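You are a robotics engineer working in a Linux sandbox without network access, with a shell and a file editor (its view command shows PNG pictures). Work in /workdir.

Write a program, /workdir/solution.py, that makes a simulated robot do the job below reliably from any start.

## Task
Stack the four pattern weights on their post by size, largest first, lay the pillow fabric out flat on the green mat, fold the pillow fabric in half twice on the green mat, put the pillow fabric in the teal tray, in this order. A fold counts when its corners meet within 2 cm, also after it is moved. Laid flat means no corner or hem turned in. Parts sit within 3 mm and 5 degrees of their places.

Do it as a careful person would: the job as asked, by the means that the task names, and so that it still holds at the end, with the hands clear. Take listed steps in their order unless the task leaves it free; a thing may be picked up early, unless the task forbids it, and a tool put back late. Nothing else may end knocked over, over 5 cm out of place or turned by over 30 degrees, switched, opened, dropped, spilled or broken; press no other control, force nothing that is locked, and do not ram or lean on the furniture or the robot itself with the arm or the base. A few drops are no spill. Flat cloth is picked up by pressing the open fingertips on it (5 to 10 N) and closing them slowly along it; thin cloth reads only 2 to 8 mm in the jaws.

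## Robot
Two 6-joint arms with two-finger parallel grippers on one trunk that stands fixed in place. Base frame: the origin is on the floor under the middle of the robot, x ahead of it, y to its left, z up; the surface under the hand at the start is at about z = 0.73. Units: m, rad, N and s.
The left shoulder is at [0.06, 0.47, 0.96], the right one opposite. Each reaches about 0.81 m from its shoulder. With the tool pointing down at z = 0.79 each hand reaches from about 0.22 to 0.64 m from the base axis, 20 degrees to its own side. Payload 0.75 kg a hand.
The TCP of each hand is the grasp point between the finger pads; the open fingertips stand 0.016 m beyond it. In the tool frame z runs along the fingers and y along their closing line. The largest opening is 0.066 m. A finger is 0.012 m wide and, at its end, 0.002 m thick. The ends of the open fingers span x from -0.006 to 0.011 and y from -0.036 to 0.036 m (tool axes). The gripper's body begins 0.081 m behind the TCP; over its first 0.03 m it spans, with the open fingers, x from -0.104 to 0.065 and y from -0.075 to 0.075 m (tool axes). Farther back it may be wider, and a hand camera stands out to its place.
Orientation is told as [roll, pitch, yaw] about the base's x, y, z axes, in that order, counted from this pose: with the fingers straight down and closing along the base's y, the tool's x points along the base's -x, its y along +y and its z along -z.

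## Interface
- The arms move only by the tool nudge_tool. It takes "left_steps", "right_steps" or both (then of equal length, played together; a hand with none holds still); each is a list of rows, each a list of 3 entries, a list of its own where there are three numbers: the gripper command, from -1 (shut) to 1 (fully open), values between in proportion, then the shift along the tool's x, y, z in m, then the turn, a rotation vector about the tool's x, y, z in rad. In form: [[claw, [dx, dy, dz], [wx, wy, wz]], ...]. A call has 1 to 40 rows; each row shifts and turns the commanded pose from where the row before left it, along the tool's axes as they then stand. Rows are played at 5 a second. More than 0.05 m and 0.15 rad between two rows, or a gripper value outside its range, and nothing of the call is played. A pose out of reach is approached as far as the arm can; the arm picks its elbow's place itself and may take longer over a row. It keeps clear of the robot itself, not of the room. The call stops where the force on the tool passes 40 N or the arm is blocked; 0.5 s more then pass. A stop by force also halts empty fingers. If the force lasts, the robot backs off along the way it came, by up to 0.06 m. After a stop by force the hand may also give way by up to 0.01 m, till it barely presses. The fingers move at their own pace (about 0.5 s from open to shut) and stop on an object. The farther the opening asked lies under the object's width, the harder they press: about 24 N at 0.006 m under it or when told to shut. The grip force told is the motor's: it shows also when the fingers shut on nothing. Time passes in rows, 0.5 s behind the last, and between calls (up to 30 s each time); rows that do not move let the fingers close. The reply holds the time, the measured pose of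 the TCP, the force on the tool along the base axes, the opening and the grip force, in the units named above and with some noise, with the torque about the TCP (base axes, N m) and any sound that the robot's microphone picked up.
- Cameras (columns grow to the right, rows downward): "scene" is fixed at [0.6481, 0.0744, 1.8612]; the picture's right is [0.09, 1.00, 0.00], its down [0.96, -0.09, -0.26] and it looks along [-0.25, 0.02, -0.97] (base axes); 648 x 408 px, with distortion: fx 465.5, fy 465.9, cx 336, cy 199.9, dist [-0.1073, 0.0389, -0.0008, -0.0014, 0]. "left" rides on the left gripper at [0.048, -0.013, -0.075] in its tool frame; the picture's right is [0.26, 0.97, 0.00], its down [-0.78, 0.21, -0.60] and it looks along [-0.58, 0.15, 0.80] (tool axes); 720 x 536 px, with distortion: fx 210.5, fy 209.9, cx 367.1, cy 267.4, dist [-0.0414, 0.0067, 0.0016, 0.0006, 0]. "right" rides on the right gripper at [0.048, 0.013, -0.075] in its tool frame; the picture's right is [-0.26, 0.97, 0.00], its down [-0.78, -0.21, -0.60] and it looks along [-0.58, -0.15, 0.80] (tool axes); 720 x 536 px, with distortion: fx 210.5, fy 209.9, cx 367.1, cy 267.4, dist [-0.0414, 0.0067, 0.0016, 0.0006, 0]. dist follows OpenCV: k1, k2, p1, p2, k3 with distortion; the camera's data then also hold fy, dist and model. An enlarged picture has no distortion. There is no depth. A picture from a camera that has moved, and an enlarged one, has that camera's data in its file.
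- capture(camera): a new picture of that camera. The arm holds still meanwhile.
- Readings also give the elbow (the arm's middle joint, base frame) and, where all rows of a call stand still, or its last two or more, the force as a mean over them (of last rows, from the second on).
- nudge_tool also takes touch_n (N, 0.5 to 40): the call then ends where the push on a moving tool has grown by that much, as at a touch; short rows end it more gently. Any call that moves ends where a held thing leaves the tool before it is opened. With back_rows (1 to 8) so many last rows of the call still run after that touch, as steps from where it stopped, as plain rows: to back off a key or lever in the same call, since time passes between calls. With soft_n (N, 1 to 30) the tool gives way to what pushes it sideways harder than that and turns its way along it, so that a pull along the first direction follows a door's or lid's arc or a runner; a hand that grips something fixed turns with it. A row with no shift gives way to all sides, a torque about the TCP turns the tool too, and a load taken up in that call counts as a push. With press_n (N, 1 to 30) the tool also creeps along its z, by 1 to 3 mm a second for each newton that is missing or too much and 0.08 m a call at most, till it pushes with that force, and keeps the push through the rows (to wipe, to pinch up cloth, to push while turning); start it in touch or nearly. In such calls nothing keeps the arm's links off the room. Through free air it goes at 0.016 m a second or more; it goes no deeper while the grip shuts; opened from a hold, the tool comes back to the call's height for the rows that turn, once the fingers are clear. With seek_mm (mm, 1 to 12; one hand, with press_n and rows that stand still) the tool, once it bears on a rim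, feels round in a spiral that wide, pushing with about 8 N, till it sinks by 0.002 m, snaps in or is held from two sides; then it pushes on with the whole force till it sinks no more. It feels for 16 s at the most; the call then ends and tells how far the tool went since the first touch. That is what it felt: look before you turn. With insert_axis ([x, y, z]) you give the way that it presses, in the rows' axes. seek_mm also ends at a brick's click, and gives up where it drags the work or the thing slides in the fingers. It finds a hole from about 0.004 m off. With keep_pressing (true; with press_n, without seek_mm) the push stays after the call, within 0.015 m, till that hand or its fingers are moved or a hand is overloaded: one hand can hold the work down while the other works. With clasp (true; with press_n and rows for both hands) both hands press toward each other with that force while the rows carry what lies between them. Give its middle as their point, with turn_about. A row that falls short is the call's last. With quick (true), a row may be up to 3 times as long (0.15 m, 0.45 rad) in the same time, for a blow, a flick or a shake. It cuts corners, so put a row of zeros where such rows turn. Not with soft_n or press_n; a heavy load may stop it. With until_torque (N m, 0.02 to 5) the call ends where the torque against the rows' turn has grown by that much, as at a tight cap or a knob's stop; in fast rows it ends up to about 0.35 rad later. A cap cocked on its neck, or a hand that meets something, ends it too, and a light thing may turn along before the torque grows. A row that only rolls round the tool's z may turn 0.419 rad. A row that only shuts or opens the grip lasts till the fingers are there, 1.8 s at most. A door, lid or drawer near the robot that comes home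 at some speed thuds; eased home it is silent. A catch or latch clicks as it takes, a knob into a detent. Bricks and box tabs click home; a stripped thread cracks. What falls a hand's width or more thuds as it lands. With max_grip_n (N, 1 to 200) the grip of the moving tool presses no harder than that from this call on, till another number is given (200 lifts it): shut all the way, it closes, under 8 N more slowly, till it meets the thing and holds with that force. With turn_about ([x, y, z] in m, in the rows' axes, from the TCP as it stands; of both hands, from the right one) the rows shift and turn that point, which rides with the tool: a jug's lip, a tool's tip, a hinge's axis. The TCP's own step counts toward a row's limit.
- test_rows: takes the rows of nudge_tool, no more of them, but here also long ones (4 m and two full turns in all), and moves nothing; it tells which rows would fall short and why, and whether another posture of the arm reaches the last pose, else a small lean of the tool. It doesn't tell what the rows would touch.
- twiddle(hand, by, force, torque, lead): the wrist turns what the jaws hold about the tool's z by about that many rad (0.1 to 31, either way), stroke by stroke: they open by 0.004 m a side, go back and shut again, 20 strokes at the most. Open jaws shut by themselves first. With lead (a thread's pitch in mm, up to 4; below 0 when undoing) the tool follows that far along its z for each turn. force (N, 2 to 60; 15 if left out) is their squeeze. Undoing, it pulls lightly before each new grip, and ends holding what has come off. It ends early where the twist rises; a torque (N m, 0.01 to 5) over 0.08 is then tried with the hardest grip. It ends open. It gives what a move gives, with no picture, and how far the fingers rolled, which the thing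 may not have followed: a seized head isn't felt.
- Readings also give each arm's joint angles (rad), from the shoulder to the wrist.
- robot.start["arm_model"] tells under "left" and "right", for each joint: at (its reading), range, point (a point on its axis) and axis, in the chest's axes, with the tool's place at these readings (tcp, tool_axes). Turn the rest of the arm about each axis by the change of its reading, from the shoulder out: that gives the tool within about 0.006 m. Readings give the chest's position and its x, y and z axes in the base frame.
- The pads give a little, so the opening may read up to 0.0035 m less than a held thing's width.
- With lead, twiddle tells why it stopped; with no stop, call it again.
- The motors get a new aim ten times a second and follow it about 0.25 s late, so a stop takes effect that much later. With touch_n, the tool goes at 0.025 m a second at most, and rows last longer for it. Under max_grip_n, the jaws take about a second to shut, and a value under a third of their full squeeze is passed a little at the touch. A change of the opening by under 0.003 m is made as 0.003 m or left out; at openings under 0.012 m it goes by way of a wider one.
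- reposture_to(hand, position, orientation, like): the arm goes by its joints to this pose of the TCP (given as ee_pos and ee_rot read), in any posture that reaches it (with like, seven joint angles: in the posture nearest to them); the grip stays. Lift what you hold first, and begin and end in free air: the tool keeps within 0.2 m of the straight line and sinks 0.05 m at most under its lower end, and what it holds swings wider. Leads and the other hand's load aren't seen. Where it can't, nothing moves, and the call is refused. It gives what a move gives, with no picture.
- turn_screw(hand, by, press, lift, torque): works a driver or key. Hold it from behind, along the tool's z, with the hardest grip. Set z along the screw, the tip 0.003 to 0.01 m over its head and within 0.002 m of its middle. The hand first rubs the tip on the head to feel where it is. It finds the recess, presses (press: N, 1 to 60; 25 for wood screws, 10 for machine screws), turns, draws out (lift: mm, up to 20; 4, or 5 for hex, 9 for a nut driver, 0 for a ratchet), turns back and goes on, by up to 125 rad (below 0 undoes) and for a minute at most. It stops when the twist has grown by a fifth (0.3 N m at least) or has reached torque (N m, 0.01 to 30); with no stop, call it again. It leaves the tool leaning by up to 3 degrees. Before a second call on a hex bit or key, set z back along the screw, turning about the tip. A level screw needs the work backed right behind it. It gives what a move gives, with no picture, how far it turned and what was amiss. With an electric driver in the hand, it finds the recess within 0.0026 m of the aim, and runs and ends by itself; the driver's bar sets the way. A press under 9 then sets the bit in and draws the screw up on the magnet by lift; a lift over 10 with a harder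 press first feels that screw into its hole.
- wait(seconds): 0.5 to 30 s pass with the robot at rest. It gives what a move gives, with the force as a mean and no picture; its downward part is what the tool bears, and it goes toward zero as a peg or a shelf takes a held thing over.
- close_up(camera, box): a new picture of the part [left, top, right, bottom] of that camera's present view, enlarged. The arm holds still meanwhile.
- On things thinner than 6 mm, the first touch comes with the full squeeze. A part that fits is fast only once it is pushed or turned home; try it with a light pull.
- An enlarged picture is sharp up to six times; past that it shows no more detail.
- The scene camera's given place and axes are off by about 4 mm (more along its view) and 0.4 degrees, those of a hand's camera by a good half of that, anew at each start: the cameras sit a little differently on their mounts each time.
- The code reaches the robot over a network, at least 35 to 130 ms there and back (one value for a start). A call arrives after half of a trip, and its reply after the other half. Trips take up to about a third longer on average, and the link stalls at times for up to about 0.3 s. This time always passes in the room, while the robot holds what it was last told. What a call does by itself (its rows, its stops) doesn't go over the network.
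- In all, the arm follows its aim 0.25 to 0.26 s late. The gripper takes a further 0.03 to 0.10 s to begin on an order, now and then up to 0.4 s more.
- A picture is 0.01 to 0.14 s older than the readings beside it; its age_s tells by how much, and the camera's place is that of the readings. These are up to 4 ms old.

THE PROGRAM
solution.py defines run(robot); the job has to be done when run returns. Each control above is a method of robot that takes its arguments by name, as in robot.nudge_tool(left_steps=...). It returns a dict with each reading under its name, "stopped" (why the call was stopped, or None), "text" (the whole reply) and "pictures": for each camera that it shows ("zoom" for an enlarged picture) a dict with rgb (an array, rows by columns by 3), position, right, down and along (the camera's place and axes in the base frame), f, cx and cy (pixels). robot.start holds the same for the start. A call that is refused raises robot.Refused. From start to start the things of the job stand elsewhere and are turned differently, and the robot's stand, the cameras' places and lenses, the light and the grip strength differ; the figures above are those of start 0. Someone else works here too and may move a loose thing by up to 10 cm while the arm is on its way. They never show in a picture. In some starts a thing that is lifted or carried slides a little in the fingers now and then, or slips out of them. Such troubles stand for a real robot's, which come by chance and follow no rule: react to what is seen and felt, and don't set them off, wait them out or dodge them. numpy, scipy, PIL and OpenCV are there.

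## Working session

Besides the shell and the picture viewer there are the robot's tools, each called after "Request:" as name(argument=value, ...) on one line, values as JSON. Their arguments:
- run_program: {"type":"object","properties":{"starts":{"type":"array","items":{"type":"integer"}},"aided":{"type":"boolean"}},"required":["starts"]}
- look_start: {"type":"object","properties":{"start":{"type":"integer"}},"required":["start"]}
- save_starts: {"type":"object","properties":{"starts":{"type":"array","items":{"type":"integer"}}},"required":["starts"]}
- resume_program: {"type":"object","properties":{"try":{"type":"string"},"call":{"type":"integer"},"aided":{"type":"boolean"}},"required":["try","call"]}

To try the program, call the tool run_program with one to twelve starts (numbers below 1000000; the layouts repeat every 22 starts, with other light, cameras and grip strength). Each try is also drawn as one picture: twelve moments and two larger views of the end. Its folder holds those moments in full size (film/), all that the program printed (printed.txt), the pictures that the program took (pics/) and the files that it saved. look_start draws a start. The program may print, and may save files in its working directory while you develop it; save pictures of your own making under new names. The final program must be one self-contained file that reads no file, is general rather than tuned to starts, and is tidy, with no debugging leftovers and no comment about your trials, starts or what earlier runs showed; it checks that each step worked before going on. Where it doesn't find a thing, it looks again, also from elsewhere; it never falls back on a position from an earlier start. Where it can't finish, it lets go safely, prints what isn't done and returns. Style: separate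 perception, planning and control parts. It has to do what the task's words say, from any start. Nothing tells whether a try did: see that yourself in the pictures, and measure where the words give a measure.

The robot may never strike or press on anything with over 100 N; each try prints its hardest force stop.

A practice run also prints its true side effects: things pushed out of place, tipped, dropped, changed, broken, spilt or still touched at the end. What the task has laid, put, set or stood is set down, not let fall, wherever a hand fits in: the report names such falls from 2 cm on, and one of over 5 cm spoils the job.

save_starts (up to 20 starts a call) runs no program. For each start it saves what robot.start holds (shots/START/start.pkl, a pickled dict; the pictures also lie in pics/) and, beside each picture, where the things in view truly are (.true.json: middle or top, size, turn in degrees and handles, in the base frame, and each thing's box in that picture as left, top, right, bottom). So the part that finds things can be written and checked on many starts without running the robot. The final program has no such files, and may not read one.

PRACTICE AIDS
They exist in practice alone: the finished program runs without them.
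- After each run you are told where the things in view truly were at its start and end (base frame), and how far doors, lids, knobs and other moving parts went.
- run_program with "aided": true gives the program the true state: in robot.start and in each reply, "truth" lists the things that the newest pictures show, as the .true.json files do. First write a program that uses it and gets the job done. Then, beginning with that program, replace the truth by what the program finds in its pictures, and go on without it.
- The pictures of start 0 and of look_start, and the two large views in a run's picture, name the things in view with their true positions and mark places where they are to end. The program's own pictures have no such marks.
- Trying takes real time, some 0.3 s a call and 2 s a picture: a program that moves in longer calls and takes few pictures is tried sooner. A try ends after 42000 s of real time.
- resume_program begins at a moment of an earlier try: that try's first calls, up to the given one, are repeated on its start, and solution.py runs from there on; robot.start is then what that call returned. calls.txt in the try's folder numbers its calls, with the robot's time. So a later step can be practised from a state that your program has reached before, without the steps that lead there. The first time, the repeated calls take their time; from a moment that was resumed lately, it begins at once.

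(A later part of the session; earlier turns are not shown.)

```bash
cd /workdir && cat src/30_arm* src/35_reach* src/38_* src/40_*
```

```text
# ======================================================================== planning

class ArmModel:
    """One arm's kinematics, both as its motors read and as it truly stands."""

    JOINTS = [0, 1, 3, 4, 5, 6]
    LEAST_ELBOW_BEND = 0.45
    # Expected size of each error: joint zeros, sag per lever, base shift and turn, camera shift and turn.
    ERROR_SIZES = np.repeat([0.015, 0.05, 0.02, 0.01, 0.015, 0.002, 0.003], [3, 3, 6, 3, 3, 3, 3])

    def __init__(self, told, chest):
        self.zero = np.array(told["at"])[self.JOINTS]
        self.limits = np.array(told["range"])[self.JOINTS].T + [[0.025], [-0.025]]
        self.limits[0, 2] = self.LEAST_ELBOW_BEND
        self.pivots = chest.point + np.array(told["point"])[self.JOINTS] @ chest.axes.T
        self.spindles = unit(np.array(told["axis"])[self.JOINTS] @ chest.axes.T)
        self.tool = Pose(chest.point + chest.axes @ told["tcp"],
                         turn(turn_vector(chest.axes @ np.array(told["tool_axes"]).T)))
        self.shoulder = self.pivots[1]
        self.hand_length = length(self.tool.point - self.pivots[4]) + FINGERTIP[2]
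        self.errors = np.zeros(len(self.ERROR_SIZES))
        self.mount = None
        self.sightings = []

    def chain(self, angles):
        """The TCP as the motors read it, with each joint's pivot and axis."""
        axes, shift, pivots, spindles = np.eye(3), np.zeros(3), [], []
        for pivot, spindle, angle in zip(self.pivots, self.spindles, angles - self.zero):
            pivots.append(axes @ pivot + shift)
            spindles.append(axes @ spindle)
            axes = axes @ turn(spindle * angle)
            shift = pivots[-1] - axes @ pivot
        return Pose(axes @ self.tool.point + shift, axes @ self.tool.axes), np.array(pivots), np.array(spindles)

    def read_pose(self, angles):
        return self.chain(angles)[0]

    def tip_pose(self, angles, errors=None):
        """The true pose of the point between the fingertips."""
        errors = self.errors if errors is None else errors
        tool, pivots, spindles = self.chain(angles)
        arms = (tool.point + pivots[4]) / 2 - pivots
        levers = spindles[:, 1] * arms[:, 0] - spindles[:, 0] * arms[:, 1]
        tool = self.read_pose(angles + errors[:6] + errors[6:12] * levers)
        base = turn(errors[15:18])
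        tip = tool.point + tool.axes @ FINGERTIP
        return Pose(self.shoulder + errors[12:15] + base @ (tip - self.shoulder), base @ tool.axes)

    def camera_pose(self, angles, errors=None):
        errors = self.errors if errors is None else errors
        tip = self.tip_pose(angles, errors)
        return Pose(tip.point + tip.axes @ (self.mount.point + errors[18:21]),
                    tip.axes @ turn(errors[21:]) @ self.mount.axes)

    def calibrate(self, angles, camera):
        """Add one true pose of the hand's camera, and fit the errors to all poses so far."""
        self.sightings.append((angles, camera))

        def misfit(scaled):
            parts = [scaled]
            for posture, seen in self.sightings:
                model = self.camera_pose(posture, scaled * self.ERROR_SIZES)
                miss = np.r_[(model.point - seen.point) / 3e-4, turn_vector(model.axes @ seen.axes.T) / 1e-3]
                parts.append(miss / (1 + miss @ miss / 25) ** 0.25)
            return np.concatenate(parts)

        fit = least_squares(misfit, self.errors / self.ERROR_SIZES, method="lm", ftol=1e-4)
        self.errors = fit.x * self.ERROR_SIZES

    def solve(self, goal, seed, forward=None, ease=0.004):
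        """Joint angles near the seed that bring the fingertips to a pose, and how far they miss it.

        The ease trades a little of the hand's lean for a quiet forearm where the wrist is straight."""
        forward = forward or self.tip_pose
        angles = np.array(seed, float)
        weights = np.repeat([1.0, 0.1], 3)
        roll = ease * np.eye(6)[3]
        for _ in range(40):
            pose = forward(angles)
            miss = weights * np.r_[goal.point - pose.point, turn_vector(goal.axes @ pose.axes.T)]
            _, pivots, spindles = self.chain(angles)
            slopes = np.vstack([weights[:, None] * np.c_[np.cross(spindles, pose.point - pivots), spindles].T, roll])
            for _ in range(2):
                step = np.linalg.solve(slopes.T @ slopes + 1e-5 * np.eye(6), slopes.T @ np.r_[miss, -roll @ angles])
                slopes[:, np.where(step > 0, angles >= self.limits[1], angles <= self.limits[0])] = 0
            moved = np.clip(angles + step * min(1, 0.4 / max(np.abs(step).max(), 1e-9)), *self.limits)
            if np.abs(moved - angles).max() < 1e-4:
                break
            angles = moved
        return angles, float(length(miss))

    def overreach(self, point, axes):
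        """By how much the wrist would have to go beyond its reach."""
        lowest = self.limits[1, 1] - 0.025
        stretched = [(lowest, bend) for bend in np.linspace(1.7, 0.7, 6)] + [(lowest - k / 6, 0.7) for k in range(1, 8)]
        tips = [self.tip_pose(np.array([bearing(self.outward(point)), lift, bend, 0, 0.5, 0])) for lift, bend in stretched]
        farthest = np.array([tip.point - self.hand_length * tip.axes[:, 2] for tip in tips]) - self.shoulder
        wrist = point - self.hand_length * axes[..., 2] - self.shoulder
        return length(wrist[..., :2]) - np.interp(wrist[..., 2], farthest[:, 2], length(farthest[:, :2]))

    def within(self, place, radius):
        """A place, drawn in toward the shoulder if it lies farther out than a radius."""
        return self.shoulder[:2] + self.outward(place) * min(radius, length(place[:2] - self.shoulder[:2]))

    def outward(self, place):
        return unit(np.asarray(place)[:2] - self.shoulder[:2])


def plan_leg(arms, angles, goals, stride):
    """Rows of joint angles that lead arms straight to their goals, in step.

    The rows lie closer together where the big joints would turn too fast to keep up with each other."""
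    legs = [(arm.tip_pose(start), goal) for arm, start, goal in zip(arms, angles, goals)]
    count = max(max(length(end.point - begin.point) / stride, length(turn_vector(begin.axes.T @ end.axes)) / 0.125, 1)
                for begin, end in legs)
    rows = [angles]
    for share in np.linspace(0, 1, int(count + 1.95))[1:]:
        rows.append([arm.solve(blend(*leg, share), seed)[0] for arm, leg, seed in zip(arms, legs, rows[-1])])
    clock = np.r_[0, np.cumsum(np.maximum(np.abs(np.diff(rows, axis=0))[..., :3].max((1, 2)) / 0.14, 1))]
    return interp1d(clock, rows, axis=0)(np.linspace(0, clock[-1], int(clock[-1] + 1.8))[1:])


def hand_axes(facing, lean=0.0, toward=None):
    """Tool axes for a hand that points down, its camera looking along `facing` and its jaws across
    that; the fingers then lean by an angle toward `toward` (by default, the way that it faces)."""
    toward = facing if toward is None else toward
    return turn(-lean * np.r_[leftward(unit(toward)), 0]) @ turn(bearing(facing) * UP) @ TOOL_DOWN


def hand_shape(opening):
    """Points on the outside of a hand, from the point between its fingertips, in tool axes."""
    halves = [(0.005 + 0.38 * back, opening / 2 + 0.002 + 0.42 * back, back) for back in np.linspace(0, 0.063, 8)]
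    halves += [(0.022, 0.076, 0.09), (0.022, 0.05, 0.09), (0.0, 0.076, 0.09), (0.035, 0.035, 0.19)]
    points = [(a * x, b * y, -back) for x, y, back in halves for a, b in product((-1, 1), repeat=2)]
    camera_and_mount = [(0.04, 0.089), (0.06, 0.089), (-0.075, 0.122), (-0.105, 0.11), (-0.118, 0.135)]
    return np.array(points + [(x, y, -back) for x, back in camera_and_mount for y in (-0.024, 0, 0.024)])


def clearance(obstacles, points, inside=None):
    """How far points lie from the nearest obstacle; the one given as `inside` is hollow."""
    least = np.full(points.shape[:-1], 1.0)
    for obstacle in obstacles:
        aside = obstacle.outline.depth(points) * (1 if obstacle is inside else -1)
        least = np.minimum(least, np.maximum(aside, points[..., 2] - TABLE_Z - obstacle.height))
    return least


def hand_pose(arm, point, facing=None, obstacles=(), opening=0.0, twist=0.0, level=False, inside=None, lean=(0, 0)):
    """The pose that gets the fingertips to a point clear of obstacles, as upright and as nearly
    facing a given way as can be; also what that costs, which is over 10 if it cannot be done.

    twist: how far the hand may be turned from that way.  level: both fingertips at one height.
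    lean: the way that the fingers had best point, as long as their angle from upright."""
    outward = arm.outward(point)
    wanted = bearing(outward if facing is None else facing)
    leans = np.arange(-0.6, 1.5, 0.06)
    turns, ahead, aside = (part.ravel() for part in np.meshgrid(
        np.linspace(-twist, twist, 1 + 2 * int(twist / 0.1)), leans, [0.0] if level else np.linspace(-0.48, 0.48, 9)))
    toward = heading(wanted + turns) if level else outward[None]
    toward = toward * np.where(toward @ outward < 0, -1, 1)[:, None]
    tilts = ahead[:, None] * toward[:, ::-1] * [1, -1] + aside[:, None] * toward
    axes = (Rotation.from_rotvec(np.c_[tilts, np.zeros(len(tilts))])
            * Rotation.from_rotvec((wanted + turns)[:, None] * UP)).as_matrix() @ TOOL_DOWN
    shape = hand_shape(opening)
    body = point + shape @ axes.transpose(0, 2, 1)
    over_table = (body[..., 2] - TABLE_Z)[:, shape[:, 2] < -0.05].min(1)
    gap = np.minimum(clearance(obstacles, body, inside).min(1), over_table)
    short = arm.overreach(point, axes)
    cost = (turns ** 2 + length(tilts + leftward(lean)) ** 2 + 6000 * np.maximum(0.018 - gap, 0) ** 2
            + 10 * (gap < 0) + (short > 0) * (20 + 1000 * short))
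    best = np.argmin(cost)
    return Pose(np.asarray(point, float), axes[best]), cost[best]


def reaching(arm, point, facing=None):
    """An easy pose in free air."""
    return hand_pose(arm, point, facing)[0]


def facing_of(pose):
    """The way that a hand would face if it were stood upright."""
    return unit(leftward(-pose.axes[:2, 1]) - pose.axes[:2, 0])


def raised(pose, height):
    return Pose(pose.point + height * UP, pose.axes)


def plan_threading(arm, post):
    """The hand's axes for sliding a weight down the post."""
    pose, cost = hand_pose(arm, above(post + 0.015 * arm.outward(post), POST_BASE_HEIGHT), level=True)
    if cost > 10:
        raise StepFailed("the post is out of reach")
    return pose.axes


def plan_weight_grasp(arm, table, diameter, opening):
    """The pose that takes a weight, leaning as it will at the post, with the fingers clear of its neighbours."""
    place = table.weights[diameter]
    point = above(place, table.floor_at(place) + WEIGHT_UNDER_TIPS)
    at_post = plan_threading(arm, table.post)
    fingers = np.array([(x, side * (opening / 2 + 0.006), 0) for x in (-0.009, 0, 0.009) for side in (-1, 1)])
    inside = table.vessels.get(table.vessel_at(place))

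    def cost(twist):
        axes = turn(twist * UP) @ at_post
        gaps = [length((point + fingers @ axes.T)[:, :2] - middle).min() - other / 2
                for other, middle in table.weights.items() if other < diameter]
        gaps.append(clearance(table.obstacles, point + hand_shape(opening) @ axes.T, inside).min())
        return 0.001 * abs(twist) - min(0.008, *gaps) + max(arm.overreach(point, axes), 0)

    return Pose(point, turn(min(np.arange(-1.7, 1.7, 0.1), key=cost) * UP) @ at_post)


# How far inside the rim the fingertips are set down, how wide they open, and the angle from a tip's
# middle line to the pleat that they raise.
Bite = namedtuple("Bite", "margin opening slant")
HEAP_BITE = Bite(0.018, 0.04, 0.0)
TIP_BITE = Bite(0.009, 0.048, np.pi / 2)


def hem_bite(hand, way):
    """The bite that gathers the end of a hem which both hands will hold, and will lay down going ahead (1) or back (-1)."""
    return Bite(0.01, 0.048, -way * SIDE[hand] * np.pi / 4)


def plan_pinch(arm, table, place, facing, opening, twist):
    """The pose that sets both fingertips on the fabric about a place, and what it costs."""
    pose, cost = hand_pose(arm, above(place, table.floor_at(place)), facing, table.obstacles, opening, twist,
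                           level=True, inside=table.vessels.get(table.vessel_at(place)))
    return raised(pose, 0.001 + 0.004 * abs(pose.axes[2, 0])), cost


def plan_bite(arm, table, tip, bite, swing=0.0):
    """The pose in which to pinch a tip that will then be turned by some angle, and what it costs."""
    edges = heading(bearing(tip.inward) + np.array([-np.pi / 4, np.pi / 4]))
    outward = bearing(arm.outward(tip.place))
    facing = heading(outward + min((wrapped(bearing(tip.inward) + bite.slant + half - outward) for half in (0, np.pi)),
                                   key=lambda twist: max(1.3 * abs(twist), abs(twist + swing))))
    for freedom in (1.5, 0.2):
        place = tip.place + (bite.margin + bite.opening / 2 * np.abs(edges @ leftward(facing))) @ edges
        pose, cost = plan_pinch(arm, table, place, facing, bite.opening, freedom)
        facing = facing_of(pose)
    return pose, cost


def plan_scoop(arm, table, hem, inward, bite):
    """The pose with one fingertip on the mat before a hem and one on the fabric, and what it costs."""
    opening = bite + SCOOP_RUN_UP
    facing = leftward(inward) * np.copysign(1, leftward(inward) @ arm.outward(hem))
    pose, cost = plan_pinch(arm, table, hem + (bite - opening / 2) * inward, facing, opening, twist=0.0)
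    axes = turn(-SCOOP_TILT * np.r_[leftward(inward), 0]) @ pose.axes
    return Pose(pose.point + SCOOP_TILT * opening / 2 * UP, axes), cost


def plan_heap_grip(arms, table, seen, tried):
    """The hand and the tip by which to lift a heap of fabric, keeping away from places tried in vain."""
    tips = [Tip(tip.place, unit(seen.middle - tip.place) if table.vessel_at(seen.middle) else tip.inward, tip.angle)
            for tip in seen.corners() + seen.tips()]

    def cost(option):
        hand, tip = option
        return (0.2 * plan_bite(arms[hand], table, tip, HEAP_BITE)[1] + 0.3 * tip.angle + tip.place[0]
                + 2 * length(tip.place - table.mat.middle) + 0.3 * sum(length(tip.place - place) < 0.03 for place in tried))

    return min(product(HANDS, tips), key=cost)


def plan_spot(table):
    """Where the flat fabric is to lie: on the mat, near the robot, and clear of what stands around."""
    mat, obstacles = table.mat, table.obstacles
    edge = np.linspace(-0.5, 0.5, 12)
    rim = np.array([part for t in edge for part in ((t, -0.5), (t, 0.5), (0.5, t))]) * FABRIC_SIZE

    def cost(spot):
        free = clearance(obstacles, above(spot.place(rim))).min()
        elbow_room = clearance([thing for thing in obstacles if thing.height > 0.02], above(spot.corners))
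        return (30 * max(0.015 - free, 0) + 30 * max(0.015 - mat.depth(spot.corners).min(), 0)
                + 30 * np.sum(np.maximum(0.09 - elbow_room, 0) ** 2) + abs(spot.middle[0] - 0.46) + 3 * spot.yaw ** 2
                + 0.5 * abs(mat.local(spot.middle)[1]))

    return min((Rectangle(mat.place((x, y)), FABRIC_SIZE, mat.yaw + yaw) for x, y, yaw in product(
        np.arange(-0.04, 0.041, 0.01), np.arange(-0.05, 0.051, 0.005), np.arange(-0.2, 0.21, 0.04))), key=cost)


def next_corner(arm, table, seen, held):
    """The corner that shares a short hem with the one held at a place, if it lies open and within an arm's reach."""
    for tip in sorted(seen.tips(), key=lambda tip: tip.angle):
        hem = held - tip.place
        if (abs(length(hem) + 0.055 - FABRIC_SIZE[0]) < 0.05 and 1.0 < tip.angle < 2.1 and tip.place[0] > held[0] + 0.1
                and unit(hem) @ tip.inward > 0.4 and plan_bite(arm, table, tip, TIP_BITE)[1] < 10):
            return tip
    return None


def farthest_tip(seen, held):
    return seen.tip_at(seen.rim[np.argmax(length(seen.rim - held[:2]))])


def held_across(spot, ahead, span, height):
    """Both hands' points when they hold an edge across a spot, some way ahead of its middle."""
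    return {hand: above(spot.place((ahead, SIDE[hand] * span / 2)), height) for hand in HANDS}


def landing(drop, height):
    """For fabric that hangs down by a drop: how far short of its place and how high the held edge
    goes on the way down, so that the rest trails out behind it."""
    return [(drop + 0.05, drop + 0.04), (drop + 0.05, drop + 0.015), (0.78 * drop, 0.78 * drop),
            (0.03, 0.02 + height), (0.0, height)]


def plan_carry(arms, table, facings, stations):
    """Each holding hand's poses through stations, which tell the fingertips' points by hand.

    Two hands that hold the fabric up lean away from each other, so that they keep clear of it."""
    paths = {hand: [] for hand in stations[0]}
    for station in stations:
        middle = np.mean(list(station.values()), axis=0)
        for hand, point in station.items():
            lean = unit((middle - point)[:2]) * max(point[2] - TABLE_Z, 1.2 - 7 * length((middle - point)[:2]))
            outward = bearing(arms[hand].outward(point))
            facing = heading(outward + np.clip(wrapped(bearing(facings[hand]) - outward), -2.4, 2.4))
            paths[hand].append(hand_pose(arms[hand], point, facing, table.obstacles, 0.03, 0.3, lean=lean,
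                                         inside=table.vessels.get(table.vessel_at(point)))[0])
    return paths
```

```bash
cd /workdir && cat src/50_* src/55_* src/60_* src/65_*
```

```text
# ========================================================================= control

class Rig:
    """The robot, moved by true fingertip poses and seen through calibrated cameras."""

    ROWS_A_SECOND = 5
    ROWS_A_CALL = 40
    # Friction leaves each joint about this far behind its command (rad), and weight this far beyond.
    LAG = np.array([0.003, 0.010, 0.008, 0.002, 0.003, 0.004])
    DROOP = np.array([0.0, 0.010, 0.008, 0.0, 0.0, 0.0])

    def __init__(self, robot):
        self.robot = robot
        self.reading = start = robot.start
        chest = Pose(np.array(start["chest position"]), np.array(start["chest axes"]).T)
        self.arms = {hand: ArmModel(start["arm_model"][hand], chest) for hand in HANDS}
        self.scene = View(start["pictures"]["scene"])
        self.command = {hand: self.read_pose(hand) for hand in HANDS}
        self.aim = {hand: self.angles(hand) for hand in HANDS}
        self.lead = {hand: np.zeros(6) for hand in HANDS}
        self.jaws = {hand: FULL_OPENING for hand in HANDS}
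        self.adrift = set(HANDS)
        for hand, arm in self.arms.items():
            tool, camera = self.read_pose(hand), View(start["pictures"][hand]).pose
            arm.mount = Pose((camera.point - tool.point) @ tool.axes - FINGERTIP, tool.axes.T @ camera.axes)

    # ---- readings

    def read_pose(self, hand):
        axes = Rotation.from_euler("xyz", self.reading[hand + "_ee_rot"]).as_matrix() @ TOOL_DOWN
        return Pose(np.array(self.reading[hand + "_ee_pos"]), axes)

    def angles(self, hand):
        """The joint angles, refined by the pose reading, which has more digits."""
        arm = self.arms[hand]
        told = np.array(self.reading[hand + "_joint angles"])[arm.JOINTS]
        refined, miss = arm.solve(self.read_pose(hand), told, arm.read_pose, ease=0.0)
        return refined if miss < 3e-4 else told

    def tip(self, hand):
        return self.arms[hand].tip_pose(self.angles(hand))

    def goal(self, hand):
        """The fingertip pose last asked for."""
        return self.arms[hand].tip_pose(self.aim[hand])

    def opening(self, hand):
        return self.reading[hand + "_opening"]

    def holds(self, hand):
        return self.jaws[hand] < self.opening(hand) - 0.0012

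    def push(self, hand):
        """How hard the hand bears down."""
        return self.reading[hand + "_wrist_force"][2]

    # ---- cameras

    def hand_view(self, hand):
        view = View(self.robot.capture(camera=hand)["pictures"][hand])
        view.pose = self.arms[hand].camera_pose(self.angles(hand))
        return view

    def scene_view(self, around=None):
        """A picture of the whole scene, or an enlarged one of the part around some points."""
        if around is None:
            view = View(self.robot.capture(camera="scene")["pictures"]["scene"])
        else:
            view = View(self.robot.close_up(camera="scene", box=self.scene.box_around(around))["pictures"]["zoom"])
        view.pose = self.scene.pose
        return view

    # ---- motion

    def move(self, paths, speed=0.2, jaws=None, rest=0, **options):
        """Lead the fingertips of one or both hands through poses, in step; False if stopped on the way."""
        arms = [self.arms[hand] for hand in paths]
        rows = [np.array([self.aim[hand] for hand in paths])]
        for goals in zip(*([path] if isinstance(path, Pose) else path for path in paths.values())):
            rows.extend(plan_leg(arms, rows[-1], goals, speed / self.ROWS_A_SECOND))
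        return self.follow(dict(zip(paths, np.swapaxes(rows[1:] + rows[-1:] * rest, 0, 1))), jaws, **options)

    def steer(self, hand, pose, speed=0.06):
        """Move to a pose, aiming past it by as much as the hand has missed its last goal."""
        goal, tip = self.goal(hand), self.tip(hand)
        miss = np.clip(goal.point - tip.point, -0.006, 0.006)
        return self.move({hand: Pose(pose.point + miss, pose.axes)}, speed)

    def set_jaws(self, jaws, rows=1, rest=0, **options):
        """Open or shut the jaws, evenly over some rows, with the arms still."""
        return self.play({hand: [self.command[hand]] * (rows + rest) for hand in jaws}, jaws, rows, **options)

    def follow(self, tracks, jaws=None, **options):
        """Play joint tracks, commanding each joint ahead of its aim by what friction holds it back."""
        for hand in sorted(self.adrift.intersection(tracks)):
            self.anchor(hand)
        commands = {hand: [] for hand in tracks}
        for hand, track in tracks.items():
            for angles in track:
                self.lead[hand] = np.clip(self.lead[hand] + 3 * (angles - self.aim[hand]), -self.LAG, self.LAG)
                self.aim[hand] = angles
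                commands[hand].append(self.arms[hand].read_pose(angles + self.lead[hand] - self.DROOP))
        return self.play(commands, jaws or {}, **options)

    def anchor(self, hand):
        """Rows are relative to a command that is unknown at first and after a stop: set it outright."""
        pose = self.arms[hand].read_pose(self.aim[hand] - self.DROOP)
        if pose.point[2] > TABLE_Z + 0.045:
            orientation = Rotation.from_matrix(pose.axes @ TOOL_DOWN).as_euler("xyz")
            try:
                self.reading = self.robot.reposture_to(hand=hand, position=pose.point.tolist(),
                                                       orientation=orientation.tolist(),
                                                       like=self.reading[hand + "_joint angles"])
            except self.robot.Refused:
                return
            self.command[hand] = pose
            self.adrift.discard(hand)

    def play(self, commands, jaws, jaw_rows=None, **options):
        """Go through commanded TCP poses; False if stopped by force or by the end of the reach.

        Soft things that settle in the jaws also end a call, so the rest is then played on."""
        total = len(next(iter(commands.values())))
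        widths = {hand: np.interp(np.arange(total) + 1, [0, jaw_rows or total],
                                  [self.jaws[hand], jaws.get(hand, self.jaws[hand])]) for hand in commands}
        self.jaws.update(jaws)
        done = 0
        while done < total:
            rows, origins = self.rows_for(commands, widths, done)
            self.reading = self.robot.nudge_tool(**rows, **options)
            if not self.reading["stopped"] and "out of reach" not in self.reading["text"]:
                done = origins[-1] + 1
                continue
            log('STOP', self.reading["stopped"])  #dev
            self.adrift.update(HANDS)
            settled = re.search(r"row (\d+).*left the tool", self.reading["text"])
            for hand in commands if settled else HANDS:
                self.command[hand] = self.arms[hand].read_pose(self.angles(hand) - self.DROOP)
            if not settled:
                for hand in HANDS:
                    self.aim[hand], self.lead[hand] = self.angles(hand), np.zeros(6)
                return False
            done = origins[min(int(settled[1]), len(origins)) - 1]
        return True

    def rows_for(self, commands, widths, first):
        """The rows of one call, from a given pose on, and the pose that each row leads toward."""
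        rows, origins = {hand + "_steps": [] for hand in commands}, []
        for index in range(first, len(next(iter(commands.values())))):
            legs = {hand: (self.command[hand], poses[index]) for hand, poses in commands.items()}
            parts = 1 + int(max(max(length(end.point - begin.point) / 0.0495,
                                    length(turn_vector(begin.axes.T @ end.axes)) / 0.149)
                                for begin, end in legs.values()))
            if len(origins) + parts > self.ROWS_A_CALL:
                break
            origins += [index] * parts
            for (hand, leg), part in product(legs.items(), range(1, parts + 1)):
                last, pose = self.command[hand], blend(*leg, part / parts)
                rows[hand + "_steps"].append([float(np.clip(2 * widths[hand][index] / FULL_OPENING - 1, -1, 1)),
                                              ((pose.point - last.point) @ last.axes).round(7).tolist(),
                                              turn_vector(last.axes.T @ pose.axes).round(7).tolist()])
                self.command[hand] = pose
        return rows, origins


def travel(rig, poses, opening=None, rest=0):
    """Go over everything on the table to above the given poses."""
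    paths = {}
    for hand, pose in poses.items():
        paths[hand] = [end if end.point[2] > TABLE_Z + TRAVEL_HEIGHT else Pose(above(end.point, TRAVEL_HEIGHT), end.axes)
                       for end in (rig.goal(hand), pose)]
    return rig.move(paths, speed=0.23, jaws=None if opening is None else dict.fromkeys(poses, opening), rest=rest)


def carry(rig, table, facings, stations, speed=0.2, rest=0):
    """Lead the hands that hold the fabric through stations."""
    if not rig.move(plan_carry(rig.arms, table, facings, stations), speed, rest=rest):
        raise Mishap("a hand was stopped on its way")


def press_down(rig, hand, pose, push=PINCH_PUSH):
    """Set the fingertips down with a light push."""
    if length(rig.goal(hand).point - pose.point) > 0.02:
        rig.move({hand: raised(pose, 0.012)})
    pose = Pose(pose.point + np.clip(rig.goal(hand).point - rig.tip(hand).point, -0.006, 0.006), pose.axes)
    depth = push / 5000
    for _ in range(4):
        arrived = rig.move({hand: raised(pose, -depth)}, speed=0.06)
        where(rig, hand)  #dev
        lack = push - rig.push(hand)
        if not arrived or -0.7 * push < lack < 0.35 * push:
            return
        depth += lack / 3000


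def pinch(rig, hand, pose):
    """Gather a pleat of the uppermost layer between the fingertips."""
    press_down(rig, hand, pose)
    rig.set_jaws({hand: FABRIC_GRIP})
    rig.move({hand: raised(pose, 0.035)}, speed=0.1)
    log('PINCHED', hand, rig.opening(hand)); rig.hand_view(hand)  #dev


def scoop(rig, table, hand, hem, inward, bite):
    """Take all layers at a hem: the inner finger stays on them while the outer one slides up along the mat.

    Tells the pose of the grip."""
    pose, cost = plan_scoop(rig.arms[hand], table, hem, inward, bite)
    if cost > 20:
        raise Mishap("a hem is out of reach")
    opening = bite + SCOOP_RUN_UP
    travel(rig, {hand: pose}, opening)
    press_down(rig, hand, pose)
    shut = Pose(rig.goal(hand).point + np.r_[inward, -SCOOP_TILT] * opening / 2, pose.axes)
    rig.move({hand: shut}, speed=opening / 3.2, jaws={hand: FABRIC_GRIP})
    grip = Pose(rig.tip(hand).point, pose.axes)
    where(rig, hand); log('scoop cost', cost)  #dev
    rig.move({hand: raised(shut, 0.025)})
    log('PINCHED', hand, rig.opening(hand)); rig.hand_view(hand)  #dev
    return grip


def let_go(rig, hands, opening):
    """Open the jaws and draw the fingers straight up."""
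    rig.set_jaws(dict.fromkeys(hands, opening))
    rig.move({hand: raised(rig.goal(hand), 0.07) for hand in hands})


def unpinch(rig, hands, opening=0.056):
    """Set pinched pleats down and spread them out again with the opening fingers."""
    for hand in hands:
        press_down(rig, hand, Pose(above(rig.goal(hand).point, 0.002), rig.goal(hand).axes))
    rig.set_jaws(dict.fromkeys(hands, opening), rows=5)
    rig.move({hand: raised(rig.goal(hand), 0.07) for hand in hands})


def brush_off(rig, hands, stroke, opening=0.03):
    """Let go of a scooped hem and brush its pleat out flat."""
    rig.set_jaws(dict.fromkeys(hands, opening))
    ends = {hand: Pose(rig.goal(hand).point + np.r_[stroke, 0], rig.goal(hand).axes) for hand in hands}
    rig.move({hand: [end, raised(end, 0.07)] for hand, end in ends.items()}, speed=0.1)


def slide(rig, table, place, shift):
    """Shift the uppermost layer at a place under a light fingertip."""
    floor, inside = table.floor_at(place), table.vessels.get(table.vessel_at(place))
    options = {hand: max((hand_pose(arm, above(end, floor), None, table.obstacles, 0.012, 1.5, level=True, inside=inside)
                          for end in (place, place + shift)), key=lambda option: option[1])
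               for hand, arm in rig.arms.items()}
    hand = min(HANDS, key=lambda option: options[option][1])
    if options[hand][1] > 10:
        raise Mishap("a corner is out of reach")
    pose = Pose(above(place, floor + 0.004), options[hand][0].axes)
    travel(rig, {hand: pose}, 0.012)
    press_down(rig, hand, pose, push=5.0)
    end = rig.tip(hand).point[:2] + shift
    for _ in range(2):
        rig.move({hand: Pose(rig.goal(hand).point + np.r_[end - rig.tip(hand).point[:2], 0], pose.axes)}, speed=0.03)
        where(rig, hand)  #dev
    rig.move({hand: raised(Pose(rig.tip(hand).point, pose.axes), 0.04)}, speed=0.1)


# ============================================================================= job

def park(rig, hands=HANDS):
    """Take the hands up and to the sides, out of the scene camera's view of the table."""
    for _ in range(3):
        paths = {}
        for hand in hands:
            arm, now = rig.arms[hand], rig.goal(hand)
            facing = heading(-SIDE[hand] * 1.2)
            end = Pose(above(arm.shoulder[:2] + 0.27 * facing, 0.27), hand_axes(facing))
            halfway = blend(now, end, 0.3)
            paths[hand] = [Pose(np.r_[halfway.point[:2], max(halfway.point[2], TABLE_Z + 0.18)], halfway.axes), end]
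        if rig.move(paths, speed=0.23):
            return
    raise StepFailed("an arm is held up")


def calibrate(rig):
    """Find the mat, and correct the scene camera and both arms against its grid."""
    park(rig)
    where(rig)  #dev
    mat = find_mat(rig.scene_view())
    if mat is None:
        raise StepFailed("the green mat is not to be seen")
    for _ in range(3):
        view = rig.scene_view(above(mat.grown(0.02).corners))
        pose = camera_pose_on_mat(view, mat)
        if pose is not None:
            pose = match_mat_outline(view, mat, pose)
            log('scene', mat, pose.point - rig.scene.pose.point, np.degrees(turn_vector(pose.axes @ rig.scene.pose.axes.T)))  #dev
            rig.scene.pose = pose
            break
    # Forward and sideways place, height, the hand's turn away from the arm's line, and its lean.
    stations = [(0.42, 0.16, 0.26, 0.2, 0.2), (0.35, 0.13, 0.06, 0.7, 0.0), (0.45, 0.13, 0.05, 1.3, 0.3),
                (0.55, 0.15, 0.10, 0.6, 0.6), (0.58, 0.24, 0.13, -0.3, 0.25), (0.50, 0.34, 0.14, -1.1, 0.0),
                (0.36, 0.34, 0.13, -1.0, 0.0), (0.33, 0.20, 0.10, -0.4, 0.3), (0.44, 0.16, 0.05, -0.9, 0.5),
                (0.36, 0.16, 0.14, 0.0, 0.1)]
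    for x, y, height, twist, lean in stations:
        goals = {}
        for hand, arm in rig.arms.items():
            place = np.array([x, SIDE[hand] * y])
            outward = arm.outward(place)
            facing = heading(bearing(outward) + SIDE[hand] * twist)
            goals[hand] = Pose(above(place, height), hand_axes(facing, lean, outward))
        rig.move(goals, rest=1)
        for h in HANDS: log('lag', h, 1000 * (rig.angles(h) - rig.aim[h]), 1000 * rig.lead[h], rig.aim[h])  #dev
        for hand, arm in rig.arms.items():
            view = rig.hand_view(hand)
            pose = camera_pose_on_mat(view, mat, far_off=not arm.sightings)
            log(hand, pose and ((1000 * (pose.point - view.pose.point)).round(1), np.degrees(turn_vector(pose.axes @ view.pose.axes.T)).round(2)))  #dev
            if pose is not None:
                arm.calibrate(rig.angles(hand), pose)
    if min(len(arm.sightings) for arm in rig.arms.values()) < 4:
        raise StepFailed("the hands' cameras cannot make out the mat's grid")
    KEEP['mat'] = tuple(mat); KEEP['off'] = np.r_[mat.middle - Spy.truth['green mat']['top'][:2], 0] if Spy.truth else np.zeros(3)  #dev
    return mat


def survey(rig, table):
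    """Find the post, the trays and the basket, or see where they have got to."""
    for _ in range(3):
        view = rig.scene_view()
        table.see_post(view)
        guesses = {name: (vessel.outline.middle, 0.12) for name, vessel in table.vessels.items()}
        if len(guesses) < len(VESSELS):
            fabric = fabric_extent(view)
            guesses = {"teal tray": (teal_patch(view), 0.08), "basket": (fabric and fabric.middle, 0.08),
                       "weight tray": (table.post, 0.35)}
        for name, (near, spread) in guesses.items():
            if near is not None:
                table.see_vessel(view, name, near, spread)
        if table.post is not None and len(table.vessels) == len(VESSELS):
            return
    raise StepFailed("the post, the trays and the basket are not all to be seen")


def seek_weight(rig, table, diameter):
    """Find a weight with the scene camera: first in its tray, then in ever wider rings around it."""
    park(rig, ["right"])
    survey(rig, table)
    tray = table.vessels["weight tray"].outline
    for near in [tray.middle] + [tray.middle + radius * heading(angle) for radius in (0.2, 0.4)
                                 for angle in np.arange(-1.6, 1.7, 0.16 / radius)]:
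        view = rig.scene_view(above(Rectangle(near, np.full(2, 0.3), 0.0).corners))
        if diameter in [size for size in WEIGHT_DIAMETERS if size <= diameter and table.see_weight(view, size, near, 0.14)]:
            return
    raise StepFailed("a pattern weight is not to be seen")


def take_weight(rig, table, diameter):
    """Grip a weight after a close look at it; tells the pose of the grip, or None if there was none."""
    arm, opening = rig.arms["right"], min(diameter + 0.014, FULL_OPENING)
    for _ in range(3):
        expected, pose = table.weights[diameter], plan_weight_grasp(arm, table, diameter, opening)
        travel(rig, {"right": pose}, opening)
        rig.move({"right": raised(pose, 0.075)}, rest=1)
        view = rig.hand_view("right")
        if not table.see_weight(view, diameter, expected, 0.12):
            return None
        if length(table.weights[diameter] - expected) < 0.012:
            break
    pose = plan_weight_grasp(arm, table, diameter, opening)
    rig.steer("right", raised(pose, 0.02), 0.15)
    where(rig, 'right')  #dev
    rig.steer("right", pose)
    where(rig, 'right'); log('grasp', pose.point)  #dev
    rig.set_jaws({"right": 0.0})
    where(rig, 'right')  #dev
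    rig.move({"right": raised(pose, 0.02)}, speed=0.05)
    if abs(rig.opening("right") - diameter + 0.001) > 0.004:
        let_go(rig, ["right"], opening)
        return None
    return pose


def sight_post(rig, table, diameter):
    """From beside the post, see where it stands and how the weight sits in the hand.

    Tells the way from the weight's hole to the fingertips; None if either is not to be seen."""
    arm = rig.arms["right"]
    for _ in range(3):
        aside = leftward(arm.outward(table.post))
        aside *= np.copysign(0.105, (rig.goal("right").point[:2] - table.post) @ aside)
        travel(rig, {"right": Pose(above(table.post + aside), plan_threading(arm, table.post))}, rest=1)
        view, tip = rig.hand_view("right"), rig.tip("right").point
        hole, score = max((find_weight(view, diameter, tip, 0.02, tip[2] - TABLE_Z - under, 0.0003)
                           for under in WEIGHT_UNDER_TIPS + np.arange(-0.002, 0.0071, 0.001)), key=lambda fit: fit[1])
        log('hole', hole - tip[:2], score, off_truth(diameter, hole), [round(find_weight(view, diameter, tip, 0.02, tip[2] - TABLE_Z - u, 0.0003)[1], 2) for u in np.arange(0.001, 0.009, 0.001)], tip[2])  #dev
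        if not rig.holds("right") or score < 0.4:
            return None
        expected, seen = table.post, find_post(view, table.post, 0.13)
        if seen is None:
            park(rig, ["right"])
            survey(rig, table)
            continue
        table.post = seen
        if length(seen - expected) < 0.012:
            return tip[:2] - hole
    return None


def thread_weight(rig, table, diameter, seat):
    """Slide the held weight down the post to its seat; False if it does not go on."""
    offset = sight_post(rig, table, diameter)
    if offset is None:
        return False
    pose = Pose(above(table.post + offset, WEIGHT_UNDER_TIPS), rig.goal("right").axes)

    def lower_to(height, speed=0.05):
        rig.steer("right", raised(pose, height), speed)
        log('lower', (1000 * (rig.tip('right').point - raised(pose, height).point)).round(1), rig.reading['right_wrist_force'])  #dev
        return rig.holds("right") and rig.tip("right").point[2] - raised(pose, height).point[2] < 0.0035

    lower_to(POST_HEIGHT + 0.022, 0.15)
    for gap in (0.013, 0.007, 0.003):
        lower_to(POST_HEIGHT + gap)
    if not all(lower_to(height) for height in np.linspace(POST_HEIGHT - 0.006, seat + 0.001, 4)):
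        return False
    seen = find_post(rig.hand_view("right"), table.post, 0.02, least_score=0.2)
    return seen is not None and length(seen - table.post) < 0.008


def is_stacked(rig, table, diameter, seat):
    """Look down on the post for a weight at its seat."""
    travel(rig, {"right": Pose(above(table.post), plan_threading(rig.arms["right"], table.post))}, FULL_OPENING, rest=1)
    view = rig.hand_view("right")
    post = find_post(view, table.post, 0.13)
    if post is None:
        return False
    table.post = post
    middle, score = find_disc(view, post, 0.01, [diameter], seat + WEIGHT_THICKNESS, 0.0005)
    log('NOTE', f'stack {1000 * length(middle - post):.1f} {score:.2f}')  #dev
    return score > 0.5 and length(middle - post) < 0.003


def stack_weight(rig, table, diameter, seat):
    opening = min(diameter + 0.012, FULL_OPENING)
    for attempt in range(6):
        if attempt or diameter not in table.weights:
            seek_weight(rig, table, diameter)
        grasp = take_weight(rig, table, diameter)
        if grasp is None:
            continue
        if not thread_weight(rig, table, diameter, seat) and rig.holds("right"):
            log('NOTE back')  #dev
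            travel(rig, {"right": grasp})
            rig.move({"right": raised(grasp, 0.002)}, speed=0.1)
        let_go(rig, ["right"], opening)
        if is_stacked(rig, table, diameter, seat):
            return
    raise StepFailed("a pattern weight does not go on the post")


def stack_weights(rig, table):
    for level, diameter in enumerate(WEIGHT_DIAMETERS):
        stack_weight(rig, table, diameter, POST_BASE_HEIGHT + level * WEIGHT_THICKNESS)
```

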